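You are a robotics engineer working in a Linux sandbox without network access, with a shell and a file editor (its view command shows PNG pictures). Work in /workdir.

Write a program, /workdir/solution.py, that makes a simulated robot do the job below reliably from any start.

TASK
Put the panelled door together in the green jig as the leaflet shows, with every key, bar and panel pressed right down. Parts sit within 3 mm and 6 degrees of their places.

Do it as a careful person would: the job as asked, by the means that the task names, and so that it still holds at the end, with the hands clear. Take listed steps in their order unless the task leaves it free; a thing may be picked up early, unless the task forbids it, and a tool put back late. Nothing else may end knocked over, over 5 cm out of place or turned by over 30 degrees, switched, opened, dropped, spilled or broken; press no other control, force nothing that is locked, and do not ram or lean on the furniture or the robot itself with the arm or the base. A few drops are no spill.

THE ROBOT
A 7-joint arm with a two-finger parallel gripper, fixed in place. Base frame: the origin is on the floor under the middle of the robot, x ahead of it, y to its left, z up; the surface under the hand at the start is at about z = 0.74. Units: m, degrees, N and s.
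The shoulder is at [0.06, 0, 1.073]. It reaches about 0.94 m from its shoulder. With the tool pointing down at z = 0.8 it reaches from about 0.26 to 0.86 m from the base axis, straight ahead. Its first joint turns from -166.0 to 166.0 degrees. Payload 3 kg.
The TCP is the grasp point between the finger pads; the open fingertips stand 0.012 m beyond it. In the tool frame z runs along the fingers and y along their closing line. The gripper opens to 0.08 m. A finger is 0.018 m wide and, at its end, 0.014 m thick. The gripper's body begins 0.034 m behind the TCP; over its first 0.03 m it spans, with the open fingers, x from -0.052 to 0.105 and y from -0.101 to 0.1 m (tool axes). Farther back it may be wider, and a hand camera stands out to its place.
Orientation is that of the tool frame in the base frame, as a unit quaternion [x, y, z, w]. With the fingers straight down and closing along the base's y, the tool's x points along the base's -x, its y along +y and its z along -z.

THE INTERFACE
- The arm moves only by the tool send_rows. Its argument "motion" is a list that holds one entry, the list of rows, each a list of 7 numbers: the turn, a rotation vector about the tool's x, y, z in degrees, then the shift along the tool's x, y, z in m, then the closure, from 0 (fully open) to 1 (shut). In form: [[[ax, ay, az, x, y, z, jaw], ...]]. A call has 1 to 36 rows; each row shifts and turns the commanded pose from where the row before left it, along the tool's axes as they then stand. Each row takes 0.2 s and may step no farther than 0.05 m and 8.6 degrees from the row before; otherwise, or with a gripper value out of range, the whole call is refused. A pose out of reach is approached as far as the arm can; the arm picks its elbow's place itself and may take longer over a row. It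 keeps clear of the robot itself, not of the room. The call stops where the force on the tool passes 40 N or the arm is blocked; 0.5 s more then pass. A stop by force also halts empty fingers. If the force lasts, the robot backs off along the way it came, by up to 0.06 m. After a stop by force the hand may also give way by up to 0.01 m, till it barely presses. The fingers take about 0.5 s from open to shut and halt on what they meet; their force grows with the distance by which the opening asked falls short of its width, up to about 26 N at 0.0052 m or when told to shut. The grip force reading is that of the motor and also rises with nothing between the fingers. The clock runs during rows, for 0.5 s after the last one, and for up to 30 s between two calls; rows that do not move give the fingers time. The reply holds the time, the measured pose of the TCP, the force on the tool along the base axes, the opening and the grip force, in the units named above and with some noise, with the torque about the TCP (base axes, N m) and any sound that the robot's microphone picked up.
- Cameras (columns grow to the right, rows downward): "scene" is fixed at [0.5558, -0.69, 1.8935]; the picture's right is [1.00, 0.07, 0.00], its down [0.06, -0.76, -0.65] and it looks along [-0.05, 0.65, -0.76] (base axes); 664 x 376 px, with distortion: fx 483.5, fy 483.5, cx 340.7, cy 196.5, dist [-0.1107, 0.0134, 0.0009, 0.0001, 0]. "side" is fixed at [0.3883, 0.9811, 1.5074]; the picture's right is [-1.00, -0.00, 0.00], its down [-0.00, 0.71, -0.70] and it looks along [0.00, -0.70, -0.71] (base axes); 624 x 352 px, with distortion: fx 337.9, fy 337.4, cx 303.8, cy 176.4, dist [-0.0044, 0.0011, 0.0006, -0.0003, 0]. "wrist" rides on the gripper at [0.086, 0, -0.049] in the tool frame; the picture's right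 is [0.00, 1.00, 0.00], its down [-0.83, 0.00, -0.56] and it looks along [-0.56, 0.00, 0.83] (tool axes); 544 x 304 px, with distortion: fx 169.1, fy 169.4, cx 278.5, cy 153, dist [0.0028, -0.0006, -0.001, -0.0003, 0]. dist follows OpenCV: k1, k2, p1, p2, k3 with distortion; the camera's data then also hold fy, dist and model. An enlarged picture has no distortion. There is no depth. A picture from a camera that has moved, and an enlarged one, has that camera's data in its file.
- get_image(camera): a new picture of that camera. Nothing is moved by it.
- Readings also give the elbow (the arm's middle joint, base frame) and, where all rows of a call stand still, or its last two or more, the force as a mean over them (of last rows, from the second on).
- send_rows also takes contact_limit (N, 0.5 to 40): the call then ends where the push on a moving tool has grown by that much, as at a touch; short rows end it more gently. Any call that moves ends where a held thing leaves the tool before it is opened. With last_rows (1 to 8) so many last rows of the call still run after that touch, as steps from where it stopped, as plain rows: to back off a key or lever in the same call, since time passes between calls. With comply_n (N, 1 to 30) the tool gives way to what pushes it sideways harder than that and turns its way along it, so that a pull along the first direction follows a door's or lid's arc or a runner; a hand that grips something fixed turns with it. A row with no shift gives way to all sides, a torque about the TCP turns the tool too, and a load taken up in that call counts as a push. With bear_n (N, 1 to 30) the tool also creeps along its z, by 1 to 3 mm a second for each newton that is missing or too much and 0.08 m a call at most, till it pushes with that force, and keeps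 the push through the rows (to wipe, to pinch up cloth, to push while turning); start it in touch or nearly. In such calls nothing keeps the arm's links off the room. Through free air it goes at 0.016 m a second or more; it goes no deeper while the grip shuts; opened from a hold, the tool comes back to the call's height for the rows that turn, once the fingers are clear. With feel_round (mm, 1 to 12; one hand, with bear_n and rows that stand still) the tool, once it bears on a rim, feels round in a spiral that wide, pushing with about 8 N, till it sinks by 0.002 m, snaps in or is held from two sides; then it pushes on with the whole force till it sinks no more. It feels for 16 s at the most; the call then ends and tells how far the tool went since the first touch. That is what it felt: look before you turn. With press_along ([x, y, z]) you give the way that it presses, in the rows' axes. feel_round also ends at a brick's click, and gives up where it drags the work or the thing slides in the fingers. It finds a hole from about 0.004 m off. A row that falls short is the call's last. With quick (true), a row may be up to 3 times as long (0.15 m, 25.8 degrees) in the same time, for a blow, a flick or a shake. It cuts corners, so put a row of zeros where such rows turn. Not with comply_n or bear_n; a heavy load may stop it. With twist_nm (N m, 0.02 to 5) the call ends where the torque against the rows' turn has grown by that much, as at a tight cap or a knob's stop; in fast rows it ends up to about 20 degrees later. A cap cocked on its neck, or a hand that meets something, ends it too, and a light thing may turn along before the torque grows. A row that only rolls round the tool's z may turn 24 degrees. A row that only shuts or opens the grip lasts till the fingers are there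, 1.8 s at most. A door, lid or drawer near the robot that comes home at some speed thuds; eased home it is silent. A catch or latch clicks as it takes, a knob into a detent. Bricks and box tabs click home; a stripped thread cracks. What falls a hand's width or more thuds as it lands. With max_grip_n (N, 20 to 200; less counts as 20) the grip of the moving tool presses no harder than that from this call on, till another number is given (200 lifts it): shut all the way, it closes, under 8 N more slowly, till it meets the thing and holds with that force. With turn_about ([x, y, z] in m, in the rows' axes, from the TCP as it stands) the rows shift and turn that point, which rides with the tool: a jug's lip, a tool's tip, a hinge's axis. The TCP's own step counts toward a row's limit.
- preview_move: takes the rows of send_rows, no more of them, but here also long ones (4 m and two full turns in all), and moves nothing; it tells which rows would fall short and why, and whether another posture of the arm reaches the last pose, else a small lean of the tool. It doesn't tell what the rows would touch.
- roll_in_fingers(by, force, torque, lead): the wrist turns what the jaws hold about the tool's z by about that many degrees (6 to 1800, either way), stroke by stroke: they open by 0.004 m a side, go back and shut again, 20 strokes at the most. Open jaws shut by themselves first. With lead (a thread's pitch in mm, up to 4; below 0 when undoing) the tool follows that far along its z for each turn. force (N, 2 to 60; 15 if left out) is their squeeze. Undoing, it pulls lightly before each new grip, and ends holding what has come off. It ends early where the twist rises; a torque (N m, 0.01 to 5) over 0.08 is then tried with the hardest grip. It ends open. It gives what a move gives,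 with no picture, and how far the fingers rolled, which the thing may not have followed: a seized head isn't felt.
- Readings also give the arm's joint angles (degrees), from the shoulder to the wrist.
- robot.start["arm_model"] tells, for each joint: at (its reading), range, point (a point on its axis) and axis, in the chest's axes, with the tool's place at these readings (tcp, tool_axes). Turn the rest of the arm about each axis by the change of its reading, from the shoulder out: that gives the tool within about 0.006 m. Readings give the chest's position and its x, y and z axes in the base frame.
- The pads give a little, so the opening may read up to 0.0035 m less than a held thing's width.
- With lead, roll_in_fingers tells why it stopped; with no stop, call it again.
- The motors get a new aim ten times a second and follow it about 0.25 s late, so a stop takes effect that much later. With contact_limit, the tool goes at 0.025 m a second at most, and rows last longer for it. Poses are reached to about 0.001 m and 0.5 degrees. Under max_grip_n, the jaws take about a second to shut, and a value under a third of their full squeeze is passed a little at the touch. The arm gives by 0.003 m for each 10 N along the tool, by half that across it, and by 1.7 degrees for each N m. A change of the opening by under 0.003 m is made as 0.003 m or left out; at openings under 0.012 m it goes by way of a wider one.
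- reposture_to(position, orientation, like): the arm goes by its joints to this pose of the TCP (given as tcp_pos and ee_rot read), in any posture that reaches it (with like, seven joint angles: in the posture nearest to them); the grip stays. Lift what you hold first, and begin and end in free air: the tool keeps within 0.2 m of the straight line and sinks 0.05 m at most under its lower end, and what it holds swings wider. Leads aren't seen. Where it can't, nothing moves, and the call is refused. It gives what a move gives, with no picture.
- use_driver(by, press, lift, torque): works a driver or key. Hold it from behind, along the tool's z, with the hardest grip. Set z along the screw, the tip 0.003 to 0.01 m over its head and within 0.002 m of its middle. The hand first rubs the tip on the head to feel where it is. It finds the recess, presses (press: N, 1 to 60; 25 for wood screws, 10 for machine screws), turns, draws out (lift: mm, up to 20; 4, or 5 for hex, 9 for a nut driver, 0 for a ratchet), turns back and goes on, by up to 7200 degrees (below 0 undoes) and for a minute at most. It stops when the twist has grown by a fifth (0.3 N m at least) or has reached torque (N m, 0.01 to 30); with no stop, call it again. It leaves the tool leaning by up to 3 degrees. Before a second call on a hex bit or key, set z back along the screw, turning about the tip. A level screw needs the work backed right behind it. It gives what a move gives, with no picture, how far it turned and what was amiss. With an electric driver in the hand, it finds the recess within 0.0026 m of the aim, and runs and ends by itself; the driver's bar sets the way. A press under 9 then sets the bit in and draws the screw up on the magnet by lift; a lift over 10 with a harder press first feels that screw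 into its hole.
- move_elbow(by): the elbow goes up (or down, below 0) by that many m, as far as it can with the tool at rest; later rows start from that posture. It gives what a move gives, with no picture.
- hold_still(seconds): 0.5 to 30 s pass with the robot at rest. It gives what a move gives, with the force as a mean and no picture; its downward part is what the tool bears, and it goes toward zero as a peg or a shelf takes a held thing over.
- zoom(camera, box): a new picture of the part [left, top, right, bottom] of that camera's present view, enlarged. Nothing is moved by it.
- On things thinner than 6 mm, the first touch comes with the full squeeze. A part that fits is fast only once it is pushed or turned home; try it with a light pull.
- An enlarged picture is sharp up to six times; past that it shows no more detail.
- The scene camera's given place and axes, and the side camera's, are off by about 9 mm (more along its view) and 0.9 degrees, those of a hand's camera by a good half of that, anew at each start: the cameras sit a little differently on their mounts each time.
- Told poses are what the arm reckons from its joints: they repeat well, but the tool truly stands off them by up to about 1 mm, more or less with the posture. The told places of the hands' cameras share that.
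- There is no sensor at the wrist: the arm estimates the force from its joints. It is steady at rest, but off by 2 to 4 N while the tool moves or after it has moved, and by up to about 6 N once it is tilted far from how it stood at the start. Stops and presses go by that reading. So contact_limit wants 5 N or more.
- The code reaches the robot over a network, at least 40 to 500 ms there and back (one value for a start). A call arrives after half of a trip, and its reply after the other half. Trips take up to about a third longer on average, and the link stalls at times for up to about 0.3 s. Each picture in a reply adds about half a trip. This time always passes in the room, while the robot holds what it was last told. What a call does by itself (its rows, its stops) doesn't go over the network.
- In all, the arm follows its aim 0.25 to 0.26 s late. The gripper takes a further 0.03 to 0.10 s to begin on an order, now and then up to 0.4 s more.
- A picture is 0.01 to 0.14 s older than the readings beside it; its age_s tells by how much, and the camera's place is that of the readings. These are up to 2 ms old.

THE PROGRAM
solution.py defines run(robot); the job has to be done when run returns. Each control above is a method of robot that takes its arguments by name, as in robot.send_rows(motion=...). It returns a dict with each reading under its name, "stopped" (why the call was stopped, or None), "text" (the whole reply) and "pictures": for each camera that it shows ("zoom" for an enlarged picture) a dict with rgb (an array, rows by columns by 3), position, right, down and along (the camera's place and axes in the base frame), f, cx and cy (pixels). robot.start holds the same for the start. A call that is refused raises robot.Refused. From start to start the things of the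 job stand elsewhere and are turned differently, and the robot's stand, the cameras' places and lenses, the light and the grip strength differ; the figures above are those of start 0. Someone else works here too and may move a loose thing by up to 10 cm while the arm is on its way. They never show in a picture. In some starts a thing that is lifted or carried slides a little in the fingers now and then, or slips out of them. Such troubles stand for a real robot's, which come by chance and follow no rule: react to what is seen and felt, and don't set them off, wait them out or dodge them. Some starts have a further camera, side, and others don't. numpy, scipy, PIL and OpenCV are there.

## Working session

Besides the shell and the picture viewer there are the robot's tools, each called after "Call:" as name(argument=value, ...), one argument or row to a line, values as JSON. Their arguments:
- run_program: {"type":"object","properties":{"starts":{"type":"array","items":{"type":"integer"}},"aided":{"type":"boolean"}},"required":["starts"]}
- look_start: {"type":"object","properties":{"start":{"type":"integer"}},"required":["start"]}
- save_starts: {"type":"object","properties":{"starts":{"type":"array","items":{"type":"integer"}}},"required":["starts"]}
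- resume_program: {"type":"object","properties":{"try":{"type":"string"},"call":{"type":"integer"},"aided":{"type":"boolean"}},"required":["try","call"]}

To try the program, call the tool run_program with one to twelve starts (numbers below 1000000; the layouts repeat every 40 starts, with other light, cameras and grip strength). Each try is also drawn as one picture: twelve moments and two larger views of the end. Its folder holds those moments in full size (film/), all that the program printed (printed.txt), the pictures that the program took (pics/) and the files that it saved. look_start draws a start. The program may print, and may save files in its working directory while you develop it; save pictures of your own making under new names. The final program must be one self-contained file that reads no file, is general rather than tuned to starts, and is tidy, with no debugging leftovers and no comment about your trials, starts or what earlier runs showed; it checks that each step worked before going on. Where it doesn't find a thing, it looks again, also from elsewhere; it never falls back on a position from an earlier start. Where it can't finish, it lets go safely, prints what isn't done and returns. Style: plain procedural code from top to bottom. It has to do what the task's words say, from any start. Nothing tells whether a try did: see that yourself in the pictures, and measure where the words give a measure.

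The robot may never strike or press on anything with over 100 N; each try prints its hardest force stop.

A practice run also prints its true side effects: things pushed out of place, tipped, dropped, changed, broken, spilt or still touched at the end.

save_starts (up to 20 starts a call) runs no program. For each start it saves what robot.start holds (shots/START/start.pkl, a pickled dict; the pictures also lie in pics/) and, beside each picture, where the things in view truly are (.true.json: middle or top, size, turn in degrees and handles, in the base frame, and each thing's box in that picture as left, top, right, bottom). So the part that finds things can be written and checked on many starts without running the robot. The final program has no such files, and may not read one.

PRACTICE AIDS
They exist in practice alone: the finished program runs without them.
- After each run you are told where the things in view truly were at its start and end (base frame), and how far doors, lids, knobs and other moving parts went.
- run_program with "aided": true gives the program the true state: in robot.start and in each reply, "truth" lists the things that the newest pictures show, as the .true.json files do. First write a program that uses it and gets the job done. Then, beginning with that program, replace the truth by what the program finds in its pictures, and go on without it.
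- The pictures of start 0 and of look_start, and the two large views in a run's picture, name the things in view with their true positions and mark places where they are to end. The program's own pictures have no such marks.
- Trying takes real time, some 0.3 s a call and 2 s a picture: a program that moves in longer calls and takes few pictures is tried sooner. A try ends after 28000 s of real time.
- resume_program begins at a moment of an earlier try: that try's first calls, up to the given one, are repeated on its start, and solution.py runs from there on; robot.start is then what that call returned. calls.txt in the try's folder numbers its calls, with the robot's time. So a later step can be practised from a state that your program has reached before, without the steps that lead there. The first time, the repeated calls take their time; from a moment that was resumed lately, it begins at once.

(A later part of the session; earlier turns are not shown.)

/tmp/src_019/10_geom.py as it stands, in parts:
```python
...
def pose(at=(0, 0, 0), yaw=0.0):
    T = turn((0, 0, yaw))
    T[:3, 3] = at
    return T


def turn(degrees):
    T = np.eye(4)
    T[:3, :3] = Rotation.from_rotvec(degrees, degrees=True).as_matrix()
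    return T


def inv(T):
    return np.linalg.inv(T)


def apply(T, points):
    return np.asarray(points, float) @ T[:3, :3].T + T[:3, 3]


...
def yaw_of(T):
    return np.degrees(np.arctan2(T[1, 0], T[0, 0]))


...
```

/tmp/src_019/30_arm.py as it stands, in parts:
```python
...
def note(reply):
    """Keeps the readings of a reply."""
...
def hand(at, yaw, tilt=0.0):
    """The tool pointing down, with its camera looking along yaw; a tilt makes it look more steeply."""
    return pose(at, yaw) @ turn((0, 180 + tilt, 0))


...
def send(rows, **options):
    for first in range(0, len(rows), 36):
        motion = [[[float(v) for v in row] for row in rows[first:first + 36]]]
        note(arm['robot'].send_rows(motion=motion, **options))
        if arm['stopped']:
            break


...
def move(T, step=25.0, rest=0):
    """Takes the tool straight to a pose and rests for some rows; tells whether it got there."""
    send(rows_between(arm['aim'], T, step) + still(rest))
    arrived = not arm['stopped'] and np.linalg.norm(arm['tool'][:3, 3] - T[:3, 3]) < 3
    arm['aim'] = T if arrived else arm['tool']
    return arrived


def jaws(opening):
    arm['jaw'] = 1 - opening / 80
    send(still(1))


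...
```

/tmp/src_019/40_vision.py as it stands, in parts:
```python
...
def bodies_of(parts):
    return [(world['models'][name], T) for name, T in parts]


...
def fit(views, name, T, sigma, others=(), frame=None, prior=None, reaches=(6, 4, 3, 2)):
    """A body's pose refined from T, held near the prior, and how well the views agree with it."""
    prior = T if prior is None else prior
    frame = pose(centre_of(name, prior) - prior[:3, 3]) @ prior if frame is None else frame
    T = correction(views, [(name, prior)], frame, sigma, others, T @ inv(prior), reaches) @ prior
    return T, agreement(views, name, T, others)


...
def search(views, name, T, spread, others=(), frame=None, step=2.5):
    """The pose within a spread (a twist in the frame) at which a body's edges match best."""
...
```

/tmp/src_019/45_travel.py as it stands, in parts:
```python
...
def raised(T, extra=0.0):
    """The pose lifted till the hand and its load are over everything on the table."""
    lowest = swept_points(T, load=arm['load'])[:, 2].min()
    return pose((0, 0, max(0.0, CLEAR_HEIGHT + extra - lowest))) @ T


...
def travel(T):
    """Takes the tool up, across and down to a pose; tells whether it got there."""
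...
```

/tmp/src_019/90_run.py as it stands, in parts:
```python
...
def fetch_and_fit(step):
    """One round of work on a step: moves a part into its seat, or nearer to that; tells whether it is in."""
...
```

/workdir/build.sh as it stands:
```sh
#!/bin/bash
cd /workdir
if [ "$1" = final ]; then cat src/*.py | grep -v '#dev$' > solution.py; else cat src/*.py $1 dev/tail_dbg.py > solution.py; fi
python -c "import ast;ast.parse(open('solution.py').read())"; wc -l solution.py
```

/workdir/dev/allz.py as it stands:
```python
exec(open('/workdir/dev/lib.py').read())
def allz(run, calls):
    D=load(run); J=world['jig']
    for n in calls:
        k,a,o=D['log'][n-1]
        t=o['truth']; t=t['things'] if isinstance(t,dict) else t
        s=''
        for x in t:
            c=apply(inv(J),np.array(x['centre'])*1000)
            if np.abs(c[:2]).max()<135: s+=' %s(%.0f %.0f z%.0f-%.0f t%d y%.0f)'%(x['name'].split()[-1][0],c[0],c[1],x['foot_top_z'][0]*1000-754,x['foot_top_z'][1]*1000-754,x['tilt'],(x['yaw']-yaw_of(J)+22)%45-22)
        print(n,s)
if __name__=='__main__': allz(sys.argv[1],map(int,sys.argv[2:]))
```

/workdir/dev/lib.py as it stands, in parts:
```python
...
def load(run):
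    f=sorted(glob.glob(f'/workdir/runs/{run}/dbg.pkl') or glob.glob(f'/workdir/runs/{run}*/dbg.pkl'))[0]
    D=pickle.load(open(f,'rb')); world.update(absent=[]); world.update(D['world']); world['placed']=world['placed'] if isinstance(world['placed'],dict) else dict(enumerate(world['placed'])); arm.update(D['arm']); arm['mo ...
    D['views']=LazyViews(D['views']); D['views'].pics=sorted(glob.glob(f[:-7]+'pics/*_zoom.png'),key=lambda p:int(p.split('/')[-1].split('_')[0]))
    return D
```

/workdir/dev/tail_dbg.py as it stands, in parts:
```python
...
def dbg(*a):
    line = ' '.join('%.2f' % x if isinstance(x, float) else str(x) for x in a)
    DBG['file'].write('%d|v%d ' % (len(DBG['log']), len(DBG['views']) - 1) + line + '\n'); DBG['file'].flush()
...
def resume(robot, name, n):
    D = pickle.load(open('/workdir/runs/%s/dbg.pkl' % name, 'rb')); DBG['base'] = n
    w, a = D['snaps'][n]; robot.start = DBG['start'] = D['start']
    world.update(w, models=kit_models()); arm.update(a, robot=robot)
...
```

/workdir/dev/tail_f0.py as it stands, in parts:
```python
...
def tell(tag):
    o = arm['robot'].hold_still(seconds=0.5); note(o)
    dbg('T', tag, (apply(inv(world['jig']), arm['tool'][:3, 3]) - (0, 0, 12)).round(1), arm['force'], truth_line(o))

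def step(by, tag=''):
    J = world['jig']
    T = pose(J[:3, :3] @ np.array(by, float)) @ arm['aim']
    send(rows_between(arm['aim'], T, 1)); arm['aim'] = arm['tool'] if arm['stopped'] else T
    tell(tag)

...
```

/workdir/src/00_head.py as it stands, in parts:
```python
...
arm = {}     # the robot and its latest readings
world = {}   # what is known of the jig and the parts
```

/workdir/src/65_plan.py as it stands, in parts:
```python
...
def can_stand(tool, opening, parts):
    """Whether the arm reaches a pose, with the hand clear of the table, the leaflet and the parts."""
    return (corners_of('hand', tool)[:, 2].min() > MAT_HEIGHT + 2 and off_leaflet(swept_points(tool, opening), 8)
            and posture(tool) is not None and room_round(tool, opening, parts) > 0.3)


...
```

View /tmp/a.png

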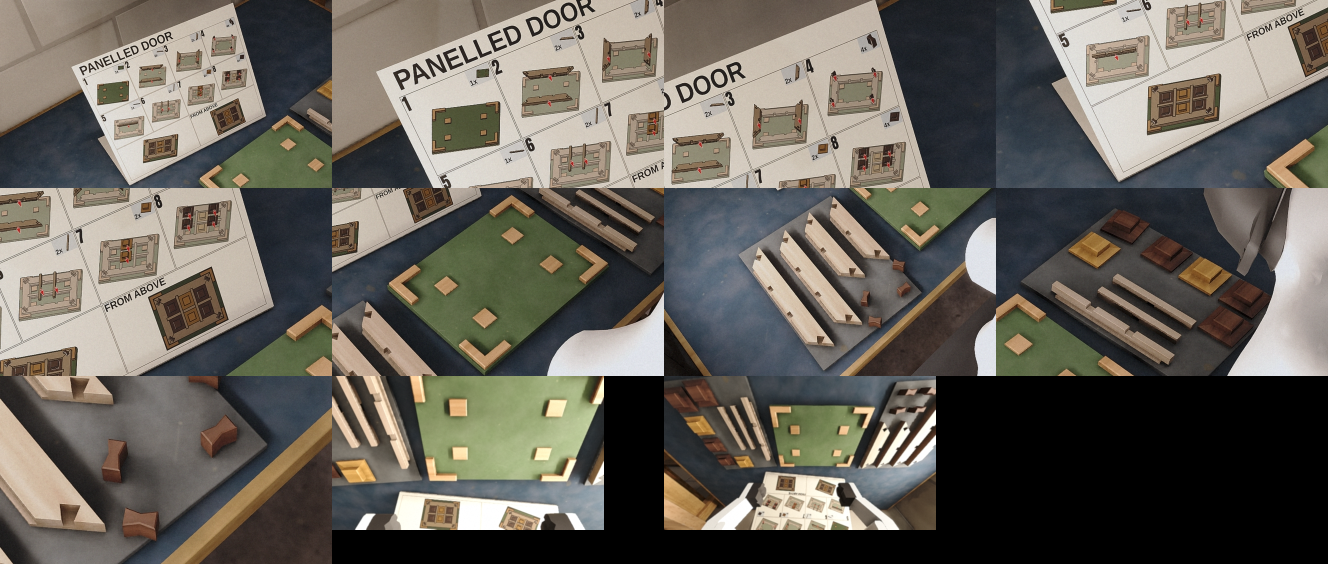

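```bash
cd /workdir && cat dev/tail_f1.py; grep " T " runs/034_start39/dbg.txt | cut -c1-210; python dev/allz.py 029_start39 379
```

```text
def truth_line(o):
    t = o['truth']; t = t['things'] if isinstance(t, dict) else t
    s = ''
    for x in t:
        c = apply(inv(world['jig']), np.array(x['centre']) * 1000)
        z = np.round(np.array(x['foot_top_z']) * 1000 - 754)
        if np.abs(c[:2]).max() < 135 and 'key' not in x['name'] and ('cross' in x['name'] or tuple(z) != (0, 18)):
            s += ' %s(%.0f %.0f z%.0f-%.0f t%d)' % (x['name'].split()[-1][0], c[0], c[1], *z, x['tilt'])
    return s

def tell(tag):
    o = arm['robot'].hold_still(seconds=0.5); note(o)
    dbg('T', tag, (apply(inv(world['jig']), arm['tool'][:3, 3]) - (0, 0, 12)).round(1), arm['force'], truth_line(o))

def step(by, tag=''):
    J = world['jig']
    T = pose(J[:3, :3] @ np.array(by, float)) @ arm['aim']
    send(rows_between(arm['aim'], T, 1)); arm['aim'] = arm['tool'] if arm['stopped'] else T
    tell(tag)

def shot(at, heading, slant, half=16, away=110):
    J = world['jig']; p = apply(J, at)
    v = view_of(p, grid(pose(p), half, 2 * half).reshape(-1, 3), [(a, yaw_of(J) + heading, slant) for a in (away, away + 20, away + 40, away + 70)], 6)
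    dbg('shot', at, heading, slant, v and v['n'])

def run(robot):
    resume(robot, '029_start39', 380)
    note(robot.hold_still(seconds=0.5))
    J = world['jig']
    shot((37, 70, 8), 90, 50); shot((37, 70, 8), 90, 10); shot((37, 70, 8), 45, 45)
    shot((-37, -70, 12), 90, 0); shot((-37, -70, 12), 180, 50); shot((-37, 0, 12), 180, 50); shot((-37, 70, 12), 180, 50)
    shot((37, 0, 12), 90, 50); shot((37, 0, 12), 0, 45)
    g = hand(apply(J, (-37, -40, 8 + 4 + 12)), yaw_of(J) + 90)
    jaws(24); travel(raised(g)); move(g, 4); jaws(0); tell('gripped')
    for k in range(5): step((0, 0, 1.5), 'up')
    for k in range(5): step((0, 0, -1.5), 'down')
    for d in (1, 1, -1, -1): step((0, d, 0), 'along')
    jaws(24); tell('open'); move(raised(g), 5); tell('end')
32|v5 T over [36.7 -0.1 30. ] [ 0.2 -0.4  0. ]  b(-37 1 z5-28 t4) b(37 0 z12-26 t0)
34|v5 T down [37.  -0.1 28.9] [ 0.2 -0.5 -0.4]  b(-37 1 z5-28 t4) b(37 0 z12-26 t0)
36|v5 T down [36.9  0.  27.8] [ 0.3 -0.8 -0.1]  b(-37 1 z5-28 t4) b(37 0 z12-26 t0)
38|v5 T down [36.7 -0.1 27. ] [ 0.3 -0.4  2. ]  b(-37 1 z5-28 t4) b(37 0 z12-26 t0)
40|v5 T down [36.8 -0.1 27. ] [-0.6 -0.9  4.6]  b(-37 1 z5-28 t4) b(37 0 z12-26 t0)
42|v5 T down [36.9  0.  26.9] [-1.3 -1.3  6.6]  b(-37 1 z5-28 t4) b(37 0 z12-26 t0)
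44|v5 T down [37.   0.2 26.5] [-1.8 -1.4  7.8]  b(-37 1 z5-28 t4) b(37 0 z12-25 t0)
46|v5 T down [37.1  0.6 25.3] [-2.1 -1.6  8.3]  b(-37 1 z5-28 t4) b(38 1 z11-24 t0)
48|v5 T down [37.   0.7 24.7] [-1.6 -0.3  8.6]  b(-37 1 z5-28 t4) b(37 2 z10-23 t0)
50|v5 T down [37.5 -0.1 19.4] [-0.1 -0.3  0.8]  s(1 -83 z0-20 t3) b(-37 1 z6-19 t0) b(38 1 z5-18 t0)
52|v5 T down [37.5  0.  19.3] [-0.5  0.   3. ]  s(1 -83 z0-20 t3) b(-36 1 z6-19 t0) b(38 1 z5-18 t0)
54|v5 T down [37.5  0.1 19.3] [-2.1 -0.8  7.7]  s(1 -83 z0-20 t3) b(-36 1 z6-19 t0) b(37 2 z5-18 t0)
56|v5 T down [37.5  0.2 19.3] [-2.9 -1.3  9.9]  s(1 -83 z0-20 t3) b(-36 1 z6-19 t0) b(37 2 z5-18 t0)
58|v5 T down [37.6  0.3 19.3] [-4.  -1.9 12.3]  s(1 -83 z0-20 t3) b(-36 1 z6-19 t0) b(37 2 z5-18 t0)
60|v5 T down [37.7  0.4 19.3] [-4.8 -2.3 14.6]  s(1 -83 z0-20 t3) b(-36 1 z6-19 t0) b(37 2 z5-18 t0)
62|v5 T down [37.6  0.4 19.3] [-3.4 -3.2 16.4]  s(1 -83 z0-20 t3) b(-36 1 z6-19 t0) b(37 2 z5-18 t0)
64|v5 T down [37.6  0.4 19.2] [-4.3 -3.7 18.6]  s(1 -83 z0-20 t3) b(-36 1 z6-19 t0) b(37 2 z5-18 t0)
66|v5 T down [37.4  0.4 19.4] [-6.  -4.5 23.3]  s(2 -83 z0-20 t3) b(-36 1 z6-19 t0) b(37 2 z5-18 t0)
68|v5 T down [37.4  0.4 19.4] [-6.9 -4.9 25.5]  s(2 -83 z0-20 t3) b(-36 1 z6-19 t0) b(37 2 z5-18 t0)
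70|v5 T down [37.4  0.6 19.4] [-7.6 -5.2 27.8]  s(2 -83 z0-20 t3) b(-36 1 z6-19 t0) b(37 2 z5-18 t0)
72|v5 T down [37.5  0.6 19.4] [-8.4 -5.7 30.1]  s(2 -83 z0-20 t3) b(-36 1 z6-19 t0) b(37 2 z5-18 t0)
74|v5 T up [37.5  0.6 19.4] [-6.9 -5.  25.6]  s(2 -83 z0-20 t3) b(-36 1 z6-19 t0) b(37 2 z5-18 t0)
76|v5 T up [37.5  0.6 19.4] [-2.7 -1.7 18. ]  s(2 -83 z0-20 t3) b(-36 1 z6-19 t0) b(38 2 z5-18 t0)
78|v5 T up [37.5  0.6 19.5] [-0.2 -0.4 11.2]  s(2 -83 z0-20 t3) b(-36 1 z6-19 t0) b(37 2 z5-18 t0)
80|v5 T up [37.4  0.6 19.5] [ 0.6 -1.1  5.1]  s(2 -83 z0-20 t3) b(-36 1 z6-19 t0) b(37 2 z5-18 t0)
82|v5 T up [37.3  0.3 19.6] [-0.2 -0.2  0.5]  s(1 -83 z0-20 t3) b(-36 1 z6-19 t0) b(37 2 z5-18 t0)
84|v5 T up [37.3  0.  22.2] [-0.2 -0.9 -0.2]  s(1 -83 z0-19 t2) b(-36 1 z6-23 t2) b(37 2 z5-21 t1)
86|v5 T end [37.3  0.1 38.2] [-0.4 -1.2 -0.7]  b(-37 1 z5-27 t3) b(38 1 z5-26 t3)
379  s(1 -84 z0-18 t0 y0) r(-120 -1 z0-18 t0 y0) b(-36 -1 z5-28 t4 y0) s(0 84 z0-18 t0 y0) r(122 1 z0-18 t0 y0) b(1 0 z0-18 t0 y0) k(123 86 z5-30 t0 y0) k(-122 84 z5-30 t0 y0) k(123 -85 z5-30 t0 y0)
```

```bash
cd /workdir && export OMP_NUM_THREADS=1; for s in 1 23 33 5 7; do echo "== $s"; python dev/bars.py 029_start$s | cut -c1-120 | head -26; done
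```

```text
== 1
331 send M17,18/0 | tips 1 -0 24.4 open 12 Fz 2  
332 send M15,16/0 | tips 1 -0 22.8 open 12 Fz 2  
333 send M14,15/0 | tips 1 1 21.7 open 12 Fz 2  
334 send M15,16/0 | tips 1 -0 22.9 open 12 Fz 2  
335 send M14,15/0 | tips 1 -0 21.5 open 12 Fz 2  
336 send M10,11/0 | tips 1 -0 17.4 open 12 Fz 4 {'cont': 10} 
343 send M6,6/0 | tips 1 0 25.3 open 80 Fz 1 {'cont': 7} S
344 send M0,0/0 | tips 1 -0 19.1 open 80 Fz 2 {'cont': 30} S
367 send XA12,17/2 M0,0/0 | tips -36 -19 20.5 open 12 Fz 6 {'cont': 10} 
374 send XA12,13/0 M0,0/0 | tips -37 -1 32.1 open 80 Fz 2 {'cont': 7} S
375 send XA9,13/1 M0,0/0 | tips -36 1 30.7 open 79 Fz 3 {'cont': 30} S
396 send XA9,13/2 M0,0/0 | tips -36 -17 19.1 open 12 Fz 2  
397 send  | tips -36 -17 43.3 open 12 Fz -1  
398 repo M0,4/1 | tips -36 -19 41.5 open 12 Fz 0  
404 send XA14,15/2 M0,4/1 | tips -37 -18 23.3 open 12 Fz 2  
405 send M0,4/1 | tips -36 -19 24.3 open 12 Fz 2  
406 send XA7,8/2 M0,4/1 | tips -36 -19 16.3 open 12 Fz 2 {'cont': 10} 
408 send XA2,3/1 M0,4/1 | tips -36 -19 16.3 open 18 Fz 2  
414 send XA1,2/1 M0,2/1 | tips -36 -1 20.8 open 80 Fz 1 {'cont': 6} S
415 send XA1,1/0 M0,1/0 | tips -36 -0 20.2 open 80 Fz 0 {'cont': 30} S
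416 send XA1,1/0 M0,2/0 | tips -37 -1 43.7 open 80 Fz 1  
437 send XA1,1/0 XB15,15/0 M0,2/0 | tips 38 -18 23.1 open 12 Fz 2  
438 send XA1,1/0 M0,2/0 | tips 38 -19 24.2 open 12 Fz 2  
439 send XA1,1/0 XB15,15/0 M0,2/0 | tips 37 -19 23.2 open 12 Fz 2  
440 send XA1,1/0 XB7,12/2 M0,2/0 | tips 38 -18 18.1 open 12 Fz 4 {'cont': 10} 
447 send XA1,1/0 XB4,4/0 M0,2/0 | tips 38 -0 23.2 open 80 Fz 7 {'cont': 7} 
== 23
416 send M17,18/0 | tips -1 -0 24.6 open 12 Fz 2  
417 send M16,17/0 | tips 0 -0 23.2 open 12 Fz 2  
418 send M14,16/0 | tips -1 0 22.2 open 12 Fz 0  
419 send M15,17/0 | tips -1 0 23.2 open 12 Fz -1  
420 send M14,16/0 | tips -0 -1 22.0 open 12 Fz 0  
421 send M10,11/0 | tips -1 -1 17.3 open 12 Fz 4 {'cont': 10} 
428 send M5,6/0 | tips -0 -0 25.0 open 80 Fz 0 {'cont': 7} S
429 send M0,0/0 | tips 0 0 17.9 open 79 Fz 28 {'cont': 30} 
450 send XA16,16/0 M0,0/0 | tips -37 -19 23.8 open 12 Fz 2  
451 send XA15,15/0 M0,0/0 | tips -37 -20 22.8 open 12 Fz 1  
452 send XA16,16/0 M0,0/0 | tips -37 -19 23.7 open 12 Fz 1  
453 send XA15,15/0 M0,0/0 | tips -38 -19 22.6 open 12 Fz 2  
454 send XA11,12/0 M0,0/0 | tips -37 -19 19.3 open 12 Fz 7 {'cont': 10} 
461 send XA11,11/0 M0,0/0 | tips -37 -0 29.2 open 80 Fz 3 {'cont': 7} S
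462 send XA0,0/0 M0,0/0 | tips -38 0 17.8 open 80 Fz 25 {'cont': 30} 
463 send XA0,1/0 M0,0/0 | tips -38 -1 43.7 open 80 Fz -2  
483 send XA0,1/0 XB16,16/0 M0,0/0 | tips 37 -20 23.4 open 12 Fz 0  
484 send XA0,1/0 XB15,15/0 M0,0/0 | tips 36 -19 22.5 open 12 Fz 0  
485 send XA0,1/0 XB16,16/0 M0,0/0 | tips 37 -19 23.3 open 12 Fz 0  
486 send XA0,1/0 XB12,12/0 M0,0/0 | tips 37 -19 19.1 open 12 Fz 8 {'cont': 10} 
493 send XA0,1/0 XB11,11/0 M0,0/0 | tips 37 0 29.0 open 80 Fz -0 {'cont': 7} S
494 send XA0,2/1 XB0,0/0 M0,0/0 | tips 37 1 18.1 open 80 Fz 25 {'cont': 30} 
495 send XA0,2/1 XB0,3/1 M0,0/0 | tips 36 -0 44.1 open 80 Fz -2  
523 send XA3,6/2 XB2,10/3 M0,0/0 | tips 0 37 30.8 open 40 Fz -2  
528 send XA0,2/2 XB1,4/1 M0,0/0 | tips -0 36 24.9 open 0 Fz 3 {'cont': 6} S
573 send XA0,1/1 XB1,4/1 M0,0/0 | tips 0 -37 19.8 open 33 Fz 1 {'cont': 10} 
== 33
314 send M18,18/0 | tips -1 -1 25.5 open 11 Fz -0  
316 send M17,17/0 | tips -1 -1 24.5 open 11 Fz 0  
317 send M16,16/0 | tips -1 -1 23.0 open 11 Fz -1  
318 send M15,15/0 | tips -1 -1 22.0 open 11 Fz -1  
319 send M16,16/0 | tips 0 -0 22.9 open 11 Fz -2  
320 send M14,15/0 | tips -1 -1 21.9 open 11 Fz -1  
321 send M10,10/0 | tips -1 -1 17.5 open 11 Fz 2 {'cont': 10} 
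328 send M7,7/0 | tips -0 -1 25.8 open 80 Fz -1 {'cont': 7} S
329 send M0,0/0 | tips -1 -1 18.2 open 80 Fz 25 {'cont': 30} 
351 send XA15,16/1 M0,0/0 | tips -39 -20 23.3 open 11 Fz -1  
352 send M0,0/0 | tips -38 -21 24.3 open 11 Fz -1  
353 send XA12,12/1 M0,0/0 | tips -38 -21 19.8 open 11 Fz 4 {'cont': 10} 
360 send XA12,12/0 M0,0/0 | tips -38 -1 30.6 open 80 Fz -0 {'cont': 7} S
361 send XA0,0/0 M0,0/0 | tips -38 -0 18.2 open 80 Fz 5 {'cont': 30} S
383 send XA0,0/0 XB15,16/0 M0,0/0 | tips 36 -20 24.0 open 11 Fz -1  
384 send XA0,0/0 M0,0/0 | tips 36 -21 24.7 open 11 Fz -1  
385 send XA0,0/0 XB11,12/0 M0,0/0 | tips 36 -21 19.5 open 11 Fz 3 {'cont': 10} 
387 send XA0,0/0 XB10,12/1 M0,0/0 | tips 36 -21 19.4 open 18 Fz -1  
392 send XA0,0/0 XB0,11/4 M0,0/0 | tips 36 -1 27.9 open 80 Fz -0 {'cont': 7} S
393 send XA0,0/0 XB0,0/0 M0,0/0 | tips 36 -0 18.4 open 80 Fz 4 {'cont': 30} S
589 send XA0,0/0 XB1,1/1 M0,1/0 | tips 74 37 17.1 open 37 Fz 2  
590 send XA5,6/2 XB6,11/7 M2,11/2 | tips 74 36 26.5 open 38 Fz -7  
591 send XA11,14/4 M5,23/5 | tips 74 36 37.5 open 38 Fz -6  
592 repo XA4,5/2 XB4,7/2 M4,6/1 | tips 74 36 44.1 open 40 Fz -2  
594 send XA4,5/2 XB4,7/2 M4,5/1 | tips 74 36 32.5 open 0 Fz 0 {'cont': 7} S
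595 send XA4,5/2 XB4,7/2 M4,5/0 | tips 74 36 32.3 open 0 Fz 9 {'bear': 8} 
== 5
337 send M15,16/0 | tips 1 0 22.7 open 11 Fz -1  
338 send M10,10/0 | tips 1 1 16.9 open 11 Fz 3 {'cont': 10} 
340 send M8,11/7 | tips 1 -0 14.9 open 18 Fz 1  
341 send M9,11/2 | tips 1 0 29.9 open 18 Fz -0  
345 send M9,9/0 | tips 1 1 28.5 open 80 Fz 1 {'cont': 7} S
346 send M0,0/0 | tips 1 0 19.2 open 80 Fz 6 {'cont': 30} S
371 send XA12,12/0 M0,0/0 | tips -36 -19 19.3 open 12 Fz 6 {'cont': 10} 
374 send XA11,12/0 M0,0/0 | tips -36 -19 18.4 open 18 Fz 1  
380 send XA0,0/0 M0,0/0 | tips -36 0 19.7 open 80 Fz 1 {'cont': 30} S
381 send XA0,10/4 M0,0/0 | tips -36 -0 44.9 open 80 Fz 1  
403 send XA0,10/4 XB9,11/1 M0,0/0 | tips 38 -19 16.2 open 12 Fz 3 {'cont': 10} 
410 send XA0,10/4 XB2,11/4 M0,0/0 | tips 38 -0 29.5 open 80 Fz 3 {'cont': 7} S
411 send XA0,9/4 XB0,0/0 M0,0/0 | tips 38 1 19.2 open 80 Fz 30 {'cont': 30} 
412 send XA0,10/4 XB0,0/0 M0,0/0 | tips 38 -0 44.7 open 80 Fz 1  
432 send XA0,9/4 XB0,0/0 M0,0/0 | tips 1 38 32.0 open 33 Fz 0  
433 send XA0,10/4 XB0,0/0 M0,0/0 | tips 2 37 31.1 open 33 Fz 0  
436 send XA1,2/0 XB0,0/0 M0,0/0 | tips 1 37 20.0 open 33 Fz 0 {'cont': 10} 
438 send XA1,1/0 XB0,0/0 M0,0/0 | tips 0 38 20.4 open 40 Fz 1  
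439 send XA0,9/4 XB0,0/0 M0,0/0 | tips 0 37 34.9 open 40 Fz 0  
445 send XA0,9/3 XB0,0/0 M0,0/0 | tips 1 37 45.3 open 0 Fz 1  
469 send XA0,10/4 XB0,0/0 M0,0/0 | tips 2 -37 20.5 open 40 Fz 2  
470 send XA0,14/5 XB0,0/0 M0,0/0 | tips 1 -38 34.7 open 40 Fz 0  
493 send XA0,13/5 XB0,0/0 M0,0/0 | tips -74 38 38.3 open 33 Fz 8  
494 send XA0,14/5 XB0,0/0 M0,0/0 | tips -74 37 47.4 open 33 Fz -0  
516 send XA0,13/5 XB0,0/0 M0,0/0 | tips -74 38 38.9 open 33 Fz 9  
517 send XA0,14/5 XB0,0/0 M0,0/0 | tips -74 37 46.3 open 33 Fz 0  
== 7
356 send M18,18/0 | tips -2 -0 26.2 open 11 Fz 2  
358 send M17,18/0 | tips -1 -0 25.0 open 11 Fz 0  
359 send M15,16/0 | tips -2 -0 23.0 open 11 Fz 1  
360 send M9,10/0 | tips -1 0 17.3 open 11 Fz 4 {'cont': 10} 
368 send M0,0/0 | tips -2 0 18.4 open 80 Fz 2 {'cont': 30} S
390 send XA15,16/0 M0,0/0 | tips -39 -20 23.3 open 12 Fz 0  
391 send XA8,9/0 M0,0/0 | tips -39 -20 15.7 open 12 Fz 1 {'cont': 10} 
393 send XA0,0/0 M0,0/0 | tips -38 -19 16.4 open 18 Fz 1  
422 send XA0,0/0 XB15,16/0 M0,0/0 | tips 36 -19 23.9 open 11 Fz 1  
423 send XA0,0/0 M0,0/0 | tips 35 -19 24.9 open 11 Fz -0  
424 send XA0,0/0 XB12,12/0 M0,0/0 | tips 36 -18 20.3 open 11 Fz 6 {'cont': 10} 
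432 send XA0,1/0 XB0,0/0 M0,0/0 | tips 35 0 18.5 open 80 Fz 1 {'cont': 30} S
433 send XA0,0/0 XB0,9/4 M0,0/0 | tips 36 -1 43.3 open 80 Fz -1  
554 send XA0,0/1 XB0,9/4 M0,0/0 | tips -72 -36 16.4 open 36 Fz 1  
555 send XA9,11/9 XB6,24/8 M1,12/3 | tips -72 -37 27.3 open 38 Fz -4  
556 send M3,23/5 | tips -72 -37 38.8 open 38 Fz -4  
557 repo M3,28/7 | tips -73 -37 43.5 open 38 Fz -4  
558 send XA0,5/2 XB2,9/4 M0,4/1 | tips -73 -37 44.0 open 33 Fz 0  
559 send XA0,5/2 XB2,9/4 M0,3/1 | tips -72 -37 43.9 open 44 Fz -0  
568 send XA0,4/2 XB2,3/3 M0,2/1 | tips -73 -37 29.3 open 0 Fz 0 {'cont': 6} S
569 send XA0,4/2 XB0,2/2 M0,2/1 | tips -73 -37 28.3 open 0 Fz 8 {'bear': 8} 
570 send XA0,3/2 XB0,2/2 M0,2/1 | tips -72 -36 28.2 open 0 Fz 8 {'bear': 8} 
571 send XA0,3/1 XB0,2/2 M0,2/1 | tips -72 -37 28.1 open 0 Fz 9 {'bear': 8} 
572 send XA0,3/1 XB1,2/2 M0,2/1 | tips -74 -39 39.7 open 0 Fz -3  
579 send XA0,3/1 XB2,2/2 M0,2/1 | tips -72 -36 21.6 open 33 Fz 2  
580 send XA1,2/1 XB0,9/4 M0,2/1 | tips -72 -37 52.2 open 33 Fz -1  
```

```bash
cd /workdir && cat >> dev/tail_f0.py <<'E'

def at(x, y, z, heading=0, spread=0):
    J = world['jig']
    g = hand(apply(J, (x, y, z + 12)), yaw_of(J) + heading)
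    if not can_stand(g, spread, []): g = hand(apply(J, (x, y, z + 12)), yaw_of(J) + heading + 180)
    travel(raised(g, 6)); jaws(spread); move(g, 5)

def push(limit, most=30, by=1.0, tag='push'):
    for k in range(most):
        step((0, 0, -by), tag)
        if arm['force'][2] > limit or arm['stopped']: break

def off():
    move(raised(arm['aim'], 6), 5); tell('off')
E
cat dev/tail_f0.py - > /tmp/f.py <<'E'

def press(name, seat):
    tell('left')
    at(37, 60, 32); push(16, by=2); off()
    at(37, -60, 32); push(16, by=2); off()
    raise SystemExit

def run(robot):
    resume(robot, '029_start39', 380)
    note(robot.hold_still(seconds=0.5))
    at(-37, -51, 25, spread=80); push(35, by=2); off()
    try: fetch_and_fit(10)
    except SystemExit: pass
E
./build.sh /tmp/f.py
```

```text
1556 solution.py
```

Call:
resume_program(
  try="029_start39",
  call=380,
  aided=true,
)

```text
start 39: the program ran to its end; ended at 649 s after 100 calls; force stops 0; side effects: none; picture: runs/035_start39/film.png
truly, at the start (base frame, m): long mitred stile middle [0.202, 0.575, 0.757], turned 48.0 degrees; short mitred rail middle [0.331, 0.514, 0.757], turned 48.0 degrees; short cross bar middle [0.698, 0.049, 0.754], turned 50.0 degrees; long mitred stile middle [0.252, 0.529, 0.757], turned 48.0 degrees; short mitred rail middle [0.381, 0.468, 0.757], turned 48.0 degrees; short cross bar middle [0.729, 0.023, 0.754], turned 50.0 degrees; long middle bar middle [0.677, 0.092, 0.757], turned 50.0 degrees; walnut panel middle [0.748, -0.123, 0.758], turned -40.0 degrees; walnut panel middle [0.844, -0.008, 0.758], turned -40.0 degrees; oak panel middle [0.796, -0.065, 0.758], turned -40.0 degrees; oak panel middle [0.846, 0.11, 0.758], turned -40.0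 degrees; walnut panel middle [0.936, 0.074, 0.758], turned -150.0 degrees; walnut panel middle [0.686, -0.084, 0.758], turned -40.0 degrees; butterfly key middle [0.144, 0.364, 0.752], turned 56.0 degrees; butterfly key middle [0.234, 0.327, 0.76], turned 32.0 degrees; butterfly key middle [0.24, 0.399, 0.76], turned -98.0 degrees
truly, at the end (base frame, m): long mitred stile middle [0.475, 0.206, 0.764], turned -45.0 degrees; short mitred rail middle [0.449, 0.351, 0.763], turned -135.0 degrees; short cross bar middle [0.509, 0.291, 0.77], turned 45.0 degrees; long mitred stile middle [0.594, 0.325, 0.763], turned 135.0 degrees; short mitred rail middle [0.621, 0.18, 0.763], turned 45.0 degrees; short cross bar middle [0.562, 0.24, 0.766], turned 45.0 degrees; long middle bar middle [0.535, 0.266, 0.763], turned 135.0 degrees; walnut panel middle [0.748, -0.123, 0.758], turned -40.0 degrees; walnut panel middle [0.844, -0.008, 0.758], turned -40.0 degrees; oak panel middle [0.796, -0.065, 0.758], turned -40.0 degrees; oak panel middle [0.846, 0.11, 0.758], turned -40.0 degrees; walnut panel middle [0.936, 0.074, 0.758], turned -150.0 degrees; walnut panel middle [0.686, -0.084, 0.758], turned -40.0 degrees; butterfly key middle [0.681, 0.239, 0.772], turned 90.0 degrees; butterfly key middle [0.509, 0.412, 0.772], turned 0.0 degrees; butterfly key middle [0.562, 0.119, 0.772], turned -178.0 degrees
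real 174 s; cpu 2 s; MB 196 calls 100 placed 10
```

```bash
cd /workdir && r=$(ls -d runs/* | tail -1); echo $r; grep -E " T |Trace|Error" $r/dbg.txt | cut -c1-170
```

```text
runs/035_start39
6|v-1 T push [-37.7 -50.9  23.2] [ 0.8 -1.8  1.7]  s(1 -83 z0-19 t1) b(-36 0 z5-25 t3)
8|v-1 T push [-37.5 -50.9  21.2] [ 0.4 -1.9  1.9]  s(1 -83 z0-20 t3) b(-36 1 z5-21 t1)
10|v-1 T push [-37.4 -50.7  20.9] [-0.6 -2.4  6.9]  s(1 -83 z0-20 t3) b(-36 1 z5-20 t1)
12|v-1 T push [-37.4 -50.7  20.9] [-1.8 -3.1 11.9]  s(1 -83 z0-20 t3) b(-36 1 z5-20 t1)
14|v-1 T push [-37.4 -50.5  20.8] [-3.1 -3.8 17. ]  s(1 -83 z0-20 t3) b(-36 1 z5-20 t0)
16|v-1 T push [-37.4 -50.5  20.8] [-3.1 -2.5 21.2]  s(1 -83 z0-20 t3) b(-36 1 z6-20 t1)
18|v-1 T push [-37.4 -50.4  20.7] [-4.4 -3.1 26.1]  s(1 -83 z0-20 t3) b(-36 1 z6-19 t0)
20|v-1 T push [-37.4 -50.3  20.6] [-5.5 -3.9 31. ]  s(1 -83 z0-20 t3) b(-36 1 z5-19 t0)
22|v-1 T push [-37.4 -50.1  20.7] [-6.7 -4.6 36. ]  s(1 -83 z0-20 t3) b(-36 1 z5-19 t1)
24|v-1 T off [-37.4 -51.7  45.6] [-1.  -0.7  0.1]  b(-36 0 z6-27 t3)
49|v5 T left [ 37.6 -19.7  30.5] [-0.5  0.3 -0.7]  b(-36 0 z6-26 t3) b(38 1 z14-29 t1)
55|v5 T push [37.5 60.1 30. ] [ 0.3 -1.2  0.6]  b(-36 0 z6-26 t3) b(38 1 z14-29 t1)
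57|v5 T push [37.2 60.  27.9] [ 0.7 -0.9  0.8]  b(-36 0 z6-26 t3) b(37 2 z13-30 t3)
59|v5 T push [37.7 60.  27.5] [ 0.2 -1.5  4.2]  b(-36 0 z6-26 t3) b(38 1 z12-30 t2)
61|v5 T push [37.7 60.2 27.1] [-0.6 -1.9  6.8]  b(-36 0 z6-26 t3) b(37 2 z12-30 t2)
63|v5 T push [37.4 60.2 25.2] [ 0.6 -2.4  6.9]  b(-36 0 z6-26 t3) b(37 2 z9-30 t3)
65|v5 T push [37.5 60.5 24.5] [-2.  -2.7  9.3]  b(-35 1 z6-26 t3) b(37 2 z8-30 t3)
67|v5 T push [37.4 60.5 22.7] [-0.8 -2.9  9.8]  b(-35 1 z6-26 t3) b(37 2 z6-30 t4)
69|v5 T push [37.5 60.4 21.3] [-1.4 -3.4 11.2]  b(-35 1 z6-26 t3) b(38 1 z5-30 t5)
71|v5 T push [37.5 60.5 21.2] [-2.6 -4.  14.9]  b(-35 1 z6-26 t3) b(38 1 z5-30 t5)
73|v5 T push [37.5 60.5 21.1] [-4.3 -5.  18.9]  b(-35 1 z6-26 t3) b(38 1 z5-30 t5)
75|v5 T off [37.3 60.2 45.8] [0.  0.2 0.2]  b(-35 1 z6-26 t3) b(37 2 z5-30 t5)
80|v5 T push [ 37.4 -59.9  31.4] [-0.2 -1.1  2.2]  b(-35 1 z6-26 t3) b(37 2 z5-30 t5)
82|v5 T push [ 37.5 -60.   29.8] [-0.7 -1.2  3.8]  b(-35 1 z6-26 t3) b(37 2 z5-28 t4)
84|v5 T push [ 37.2 -60.2  26.2] [-0.1 -0.6  0.2]  b(-36 0 z6-27 t3) b(38 1 z7-24 t2)
86|v5 T push [ 37.4 -59.9  23.7] [ 0.4 -0.7  0.4]  b(-36 0 z6-27 t3) s(0 85 z0-19 t1) b(38 1 z7-22 t1)
88|v5 T push [ 37.5 -60.2  22.6] [ 0.2 -0.7  0.6]  b(-36 0 z6-27 t3) s(0 85 z0-19 t1) b(38 1 z8-21 t0)
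90|v5 T push [ 37.4 -60.4  20.2] [-0.4 -1.   0.7]  b(-36 0 z6-27 t3) s(0 85 z0-19 t1) b(38 1 z5-24 t2)
92|v5 T push [ 37.5 -60.   19.8] [-0.5 -0.6  3.5]  s(1 -83 z0-19 t1) b(-36 0 z6-27 t3) s(0 85 z0-19 t1) b(38 1 z5-21 t1)
94|v5 T push [ 37.2 -59.7  19.4] [-3.  -1.9 10. ]  s(1 -83 z0-19 t2) b(-35 1 z6-27 t3) b(37 2 z5-20 t1)
96|v5 T push [ 37.3 -59.7  19.4] [-3.7 -2.2 12.5]  s(1 -83 z0-19 t2) b(-35 1 z6-27 t3) b(38 2 z5-20 t1)
98|v5 T push [ 37.3 -59.7  19.4] [-5.2 -3.  17.3]  s(1 -83 z0-19 t2) b(-35 1 z6-27 t3) b(38 2 z5-20 t1)
100|v5 T off [ 37.2 -60.   45.4] [-0.1 -0.6 -0.5]  s(1 -83 z0-19 t2) b(-35 1 z6-27 t3) b(38 2 z5-19 t0)
```

```bash
cd /workdir && cat >> dev/tail_f0.py <<'E'

def tap(depths, tag='tap', **k):
    send([[0, 0, 0, 0, 0, d / 1000, arm['jaw']] for d in depths], **k)
    dbg('T', tag, depths, arm['stopped'], arm['force'])
    arm['aim'] = arm['tool']; tell(tag)
E
cat dev/tail_f0.py - > /tmp/f.py <<'E'

def press(name, seat):
    tell('left')
    at(37, 0, 36, spread=80); tap([24]); off()
    at(-37, -50, 28, spread=80); tap([10, 5, 5, 3, 3]); off()
    at(-37, -50, 28, spread=80); tap([15, 15]); off()
    raise SystemExit

def run(robot):
    resume(robot, '029_start39', 380)
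    note(robot.hold_still(seconds=0.5))
    try: fetch_and_fit(10)
    except SystemExit: pass
E
./build.sh /tmp/f.py
```

```text
1561 solution.py
```

Call:
resume_program(
  try="029_start39",
  call=380,
  aided=true,
)

```text
start 39: the program ran to its end; ended at 595 s after 50 calls; force stops 2, the hardest at 57 N; side effects: none; picture: runs/036_start39/film.png
truly, at the start (base frame, m): long mitred stile middle [0.202, 0.575, 0.757], turned 48.0 degrees; short mitred rail middle [0.331, 0.514, 0.757], turned 48.0 degrees; short cross bar middle [0.698, 0.049, 0.754], turned 50.0 degrees; long mitred stile middle [0.252, 0.529, 0.757], turned 48.0 degrees; short mitred rail middle [0.381, 0.468, 0.757], turned 48.0 degrees; short cross bar middle [0.729, 0.023, 0.754], turned 50.0 degrees; long middle bar middle [0.677, 0.092, 0.757], turned 50.0 degrees; walnut panel middle [0.748, -0.123, 0.758], turned -40.0 degrees; walnut panel middle [0.844, -0.008, 0.758], turned -40.0 degrees; oak panel middle [0.796, -0.065, 0.758], turned -40.0 degrees; oak panel middle [0.846, 0.11, 0.758], turned -40.0 degrees; walnut panel middle [0.936, 0.074, 0.758], turned -150.0 degrees; walnut panel middle [0.686, -0.084, 0.758], turned -40.0 degrees; butterfly key middle [0.144, 0.364, 0.752], turned 56.0 degrees; butterfly key middle [0.234, 0.327, 0.76], turned 32.0 degrees; butterfly key middle [0.24, 0.399, 0.76], turned -98.0 degrees
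truly, at the end (base frame, m): long mitred stile middle [0.476, 0.206, 0.763], turned -45.0 degrees; short mitred rail middle [0.449, 0.351, 0.763], turned -135.0 degrees; short cross bar middle [0.509, 0.292, 0.766], turned 45.0 degrees; long mitred stile middle [0.594, 0.325, 0.763], turned 135.0 degrees; short mitred rail middle [0.62, 0.18, 0.763], turned 45.0 degrees; short cross bar middle [0.561, 0.239, 0.769], turned 45.0 degrees; long middle bar middle [0.535, 0.265, 0.763], turned 135.0 degrees; walnut panel middle [0.748, -0.123, 0.758], turned -40.0 degrees; walnut panel middle [0.844, -0.008, 0.758], turned -40.0 degrees; oak panel middle [0.796, -0.065, 0.758], turned -40.0 degrees; oak panel middle [0.846, 0.11, 0.758], turned -40.0 degrees; walnut panel middle [0.936, 0.074, 0.758], turned -150.0 degrees; walnut panel middle [0.686, -0.084, 0.758], turned -40.0 degrees; butterfly key middle [0.681, 0.239, 0.771], turned 90.0 degrees; butterfly key middle [0.508, 0.412, 0.771], turned -1.0 degrees; butterfly key middle [0.561, 0.119, 0.772], turned -179.0 degrees
real 71 s; cpu 2 s; MB 190 calls 50 placed 10
```

```bash
cd /workdir && r=$(ls -d runs/* | tail -1); echo $r; grep -E " T |Trace|Error" $r/dbg.txt | cut -c1-200
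```

```text
runs/036_start39
27|v5 T left [ 36.4 -20.1  29.1] [-1.2 -0.2  0.1]  b(-36 0 z5-28 t4) b(37 0 z15-29 t0)
32|v5 T tap [24] None [-3.4  0.  16.3]
33|v5 T tap [37.2  1.4 19.1] [-3.   0.3 16. ]  s(1 -83 z0-20 t3) b(-36 1 z6-19 t0) b(38 1 z5-18 t0)
35|v5 T off [37.   0.1 38. ] [-0.8 -0.4 -0.4]  s(1 -83 z0-20 t3) b(-37 1 z6-20 t1) b(38 1 z5-19 t0)
40|v5 T tap [10, 5, 5, 3, 3] stopped in row 5: the force on the tool passed its limit at 47 N (the readings are from after the stop); the commanded pose is now the measured one [-0.3 -0.5  0. ]
41|v5 T tap [-36.9 -49.4  19.9] [-1.5 -1.   3. ]  s(1 -83 z0-19 t2) b(-36 1 z5-18 t0) b(38 1 z5-20 t1)
43|v5 T off [-36.9 -49.2  46.1] [ 0.4  0.  -0.9]  b(-36 0 z5-23 t2) b(37 0 z5-26 t3)
47|v5 T tap [15, 15] stopped in row 2: the force on the tool passed its limit at 57 N (the readings are from after the stop); the commanded pose is now the measured one [-2.8  1.8  4.5]
48|v5 T tap [-37.  -47.8  19.3] [-0.1  0.6  1.3]  b(-36 1 z5-18 t0) b(38 1 z5-26 t3)
50|v5 T off [-36.7 -47.9  45.4] [0.6 0.2 1. ]  b(-36 1 z5-18 t0) b(38 1 z5-26 t3)
```

```bash
cd /workdir && export OMP_NUM_THREADS=1; python dev/bars.py 029_start39 365 420| cut -c1-120; python dev/allz.py 029_start39 402 403 404 405 406 407 408 409 410 411 412 | sed -e 's/ k([^)]*)//g' -e 's/ [sr]([-0-9 ]* z0-18 t0 y-*0)//g'; grep -n -E "rub|first|left|press|touch" runs/029_start39/dbg.txt | sed -n '/^[0-9]*:3[6-9][0-9]\|^[0-9]*:4[01][0-9]/p' | cut -c1-160
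```

```text
369 send XA12,12/0 M0,0/0 | tips -36 -20 19.6 open 11 Fz 8 {'cont': 10} 
376 send XA11,11/0 M0,0/0 | tips -37 -1 30.8 open 80 Fz 1 {'cont': 7} S
377 send XA0,0/0 M0,0/0 | tips -37 -0 19.4 open 80 Fz 4 {'cont': 30} S
378 send XA0,10/4 M0,0/0 | tips -36 -1 45.4 open 80 Fz -1  
399 send XA0,10/4 XB11,12/0 M0,0/0 | tips 37 -19 20.0 open 11 Fz 7 {'cont': 10} 
400 send XA0,10/4 XB0,0/0 M0,0/0 | tips 38 -19 8.3 open 11 Fz 7 {'bear': 8} 
402  b(-36 -1 z5-28 t4 y0) b(39 1 z5-18 t0 y0) b(1 0 z0-18 t0 y0)
403  b(-36 -1 z5-28 t4 y0) b(39 1 z5-18 t0 y0) b(1 0 z0-18 t0 y0)
404  b(-36 -1 z5-28 t4 y0) b(39 1 z5-18 t0 y0) b(1 0 z0-18 t0 y0)
405  b(-36 -1 z5-28 t4 y0) b(39 1 z5-18 t0 y0) b(1 0 z0-18 t0 y0)
406  b(-36 -1 z5-28 t4 y0) b(39 1 z5-18 t0 y0) b(1 0 z0-18 t0 y0)
407  b(-36 -1 z5-28 t4 y0) b(39 1 z5-18 t0 y0) b(1 0 z0-18 t0 y0)
408  b(-36 -1 z5-28 t4 y0) b(39 1 z5-18 t0 y0) b(1 0 z0-18 t0 y0)
409  b(-36 -1 z5-28 t4 y0) b(39 1 z5-18 t0 y0) b(1 0 z0-18 t0 y0)
410  b(-36 -1 z5-28 t4 y0) b(39 1 z5-18 t0 y0) b(1 0 z0-18 t0 y0)
411  b(-36 -1 z5-28 t4 y0) b(39 1 z5-18 t0 y0) b(1 0 z0-18 t0 y0)
412  b(-36 -1 z5-28 t4 y0) b(39 1 z5-18 t0 y0) b(1 0 z0-18 t0 y0)
320:369|v82 first 11.74
321:369|v82 left 11.74 [ -0.41  -0.16 -11.74  -0.01  -0.12   0.11]
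326:376|v83 touch 12.70
330:378|v83 press 1.30 1.25
351:399|v89 first 12.01
353:400|v89 rub 1.20 [ 0.6  -0.28 -8.67] over -11.69 [ 0.2 -2.9  6.8] None
354:400|v89 left 0.31 [-0.16 -0.8  -0.32  0.21  0.01 -0.11]
359:408|v90 touch 1.31
361:410|v90 press 1.21 1.26
```

```bash
cd /workdir && export OMP_NUM_THREADS=1; cat > dev/t_sprung.py <<'E'
exec(open('/workdir/dev/lib.py').read())
import re
def heights(v, parts, k):
    name,T=parts[k]; others=bodies_of(parts[:k]+parts[k+1:])
    best=[]
    for a,b in ((0,0),(0,5),(5,0),(0,10),(10,0)):
        S=T@pose((0,0,(a+b)/2))@turn((0,-np.degrees((b-a)/150),0))
        S,ag=fit([v],name,S,(0.7,0.7,1,0.3,1,0.5),others,reaches=(3,2))
        best.append((ag,(apply(inv(T)@S,np.array([[-75,0,0],[75,0,0.]]))[:,2]).round(1)))
    return max(best,key=lambda x:x[0]),best[0][0]
for run in sys.argv[1:]:
    try: D=load(run)
    except Exception as e: continue
    txt=open(f'/workdir/runs/{run}/dbg.txt').read()
    out=run
    for st in (9,10):
        m=re.search(r'===== %d cross bar(.*?)===== %d'%(st,st+1),txt,re.S)
        if not m: continue
        left=re.findall(r' left (\S+)',m.group(1)); vs=re.findall(r'\|v(\d+) parts',m.group(1))
        if not vs: continue
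        n=int(vs[-1]); parts=[p for q,p in D['draws'] if q==n][-1]
        v=D['views'][n]
        (ag,h),a0=heights(v,parts,len(parts)-1)
        out+=' | left %s h %s ag %.2f (%.2f)'%(','.join(left),h,ag,a0)
    print(out,flush=True)
E
python dev/t_sprung.py $(cd runs; ls -d 029_* 019_* 018_* 017_*)
```

```text
017_start14
017_start3
017_start32
018_start1
018_start11 | left 4.16,2.77 h [4.7 0.3] ag 0.75 (0.74) | left 2.20 h [0. 0.] ag 0.74 (0.74)
018_start15
018_start18 | left 0.36 h [-0.1 10. ] ag 0.72 (0.59) | left 4.06 h [0.1 0.1] ag 0.78 (0.78)
018_start23 | left 3.42 h [-0.1  9.9] ag 0.76 (0.58) | left 4.31 h [ 0.2 10. ] ag 0.78 (0.52)
018_start3 | left 0.09 h [-0.1 10.1] ag 0.72 (0.52) | left 4.13 h [4.7 0.1] ag 0.77 (0.77)
018_start32 | left 10.50,3.27 h [4.6 0.2] ag 0.70 (0.66) | left 10.37,10.33,9.64,11.76,-2.37 h [-0.  10.2] ag 0.79 (0.53)
018_start35 | left 4.69 h [-0.1  9.9] ag 0.76 (0.59) | left 4.30,6.28,2.03 h [4.6 0.3] ag 0.73 (0.67)
018_start36 | left 0.49 h [0.2 5.3] ag 0.59 (0.41)
018_start6
018_start7
018_start8
019_start1 | left 10.57 h [-0.1 10. ] ag 0.74 (0.55) | left 8.07 h [5.2 0.1] ag 0.67 (0.56)
019_start11 | left 9.60 h [0.  0.1] ag 0.72 (0.72) | left 0.28 h [ 5.5 -0. ] ag 0.82 (0.46)
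019_start15 | left 6.11 h [4.7 0. ] ag 0.75 (0.72) | left 7.55 h [ 0.1 -0. ] ag 0.73 (0.73)
019_start21 | left 9.06 h [5. 0.] ag 0.80 (0.74) | left 5.65 h [0.2 4.6] ag 0.81 (0.81)
019_start23 | left 3.09 h [4.8 0.1] ag 0.77 (0.74) | left 7.80 h [ 9.5 -0.1] ag 0.78 (0.75)
019_start26 | left 9.70 h [9.9 0.2] ag 0.68 (0.65) | left -1.76 h [ 4.6 -0. ] ag 0.81 (0.75)
019_start32 | left 9.15 h [4.7 0.1] ag 0.72 (0.67) | left 4.57 h [ 0.4 -0.1] ag 0.75 (0.75)
019_start35 | left 7.29 h [ 0.1 -0. ] ag 0.67 (0.67) | left 4.75 h [4.7 0.1] ag 0.71 (0.63)
019_start36 | left 0.23 h [0.3 0.2] ag 0.64 (0.64) | left 0.04 h [0.2 4.6] ag 0.66 (0.58)
019_start6 | left 5.69 h [-0.  5.] ag 0.81 (0.77) | left 0.73 h [9.5 0. ] ag 0.82 (0.77)
019_start7 | left 0.17 h [-0.  10.2] ag 0.68 (0.51) | left 5.48 h [9.4 0.1] ag 0.82 (0.81)
019_start8 | left 6.27 h [4.7 0.2] ag 0.76 (0.73) | left -0.99 h [ 4.6 -0. ] ag 0.83 (0.79)
029_start1 | left 11.20,8.70 h [-0.  0.] ag 0.88 (0.88) | left 10.00 h [4.7 0.2] ag 0.75 (0.68)
029_start10 | left 11.12 h [10.3  0.3] ag 0.52 (0.22) | left 9.49 h [0. 0.] ag 0.63 (0.63)
029_start2
029_start21 | left 11.20 h [4.6 0.1] ag 0.79 (0.76)
029_start23 | left 11.47 h [4.6 0.1] ag 0.77 (0.74) | left 11.99 h [4.7 0.3] ag 0.73 (0.69)
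029_start25 | left 10.91 h [5.  0.3] ag 0.74 (0.70) | left 9.11 h [4.6 0.1] ag 0.74 (0.66)
029_start33 | left 11.53 h [4.6 0.2] ag 0.74 (0.70) | left 10.86 h [4.8 0. ] ag 0.78 (0.72)
029_start39 | left 11.74 h [-0.2 10.1] ag 0.83 (0.61) | left 0.31 h [4.8 0.2] ag 0.84 (0.82)
029_start5 | left 11.54 h [-0.2 10. ] ag 0.80 (0.61) | left 10.18 h [0.1 0. ] ag 0.85 (0.85)
029_start7 | left 7.74 h [4.7 0.2] ag 0.78 (0.72) | left 11.45 h [-0.1 10. ] ag 0.84 (0.72)
```

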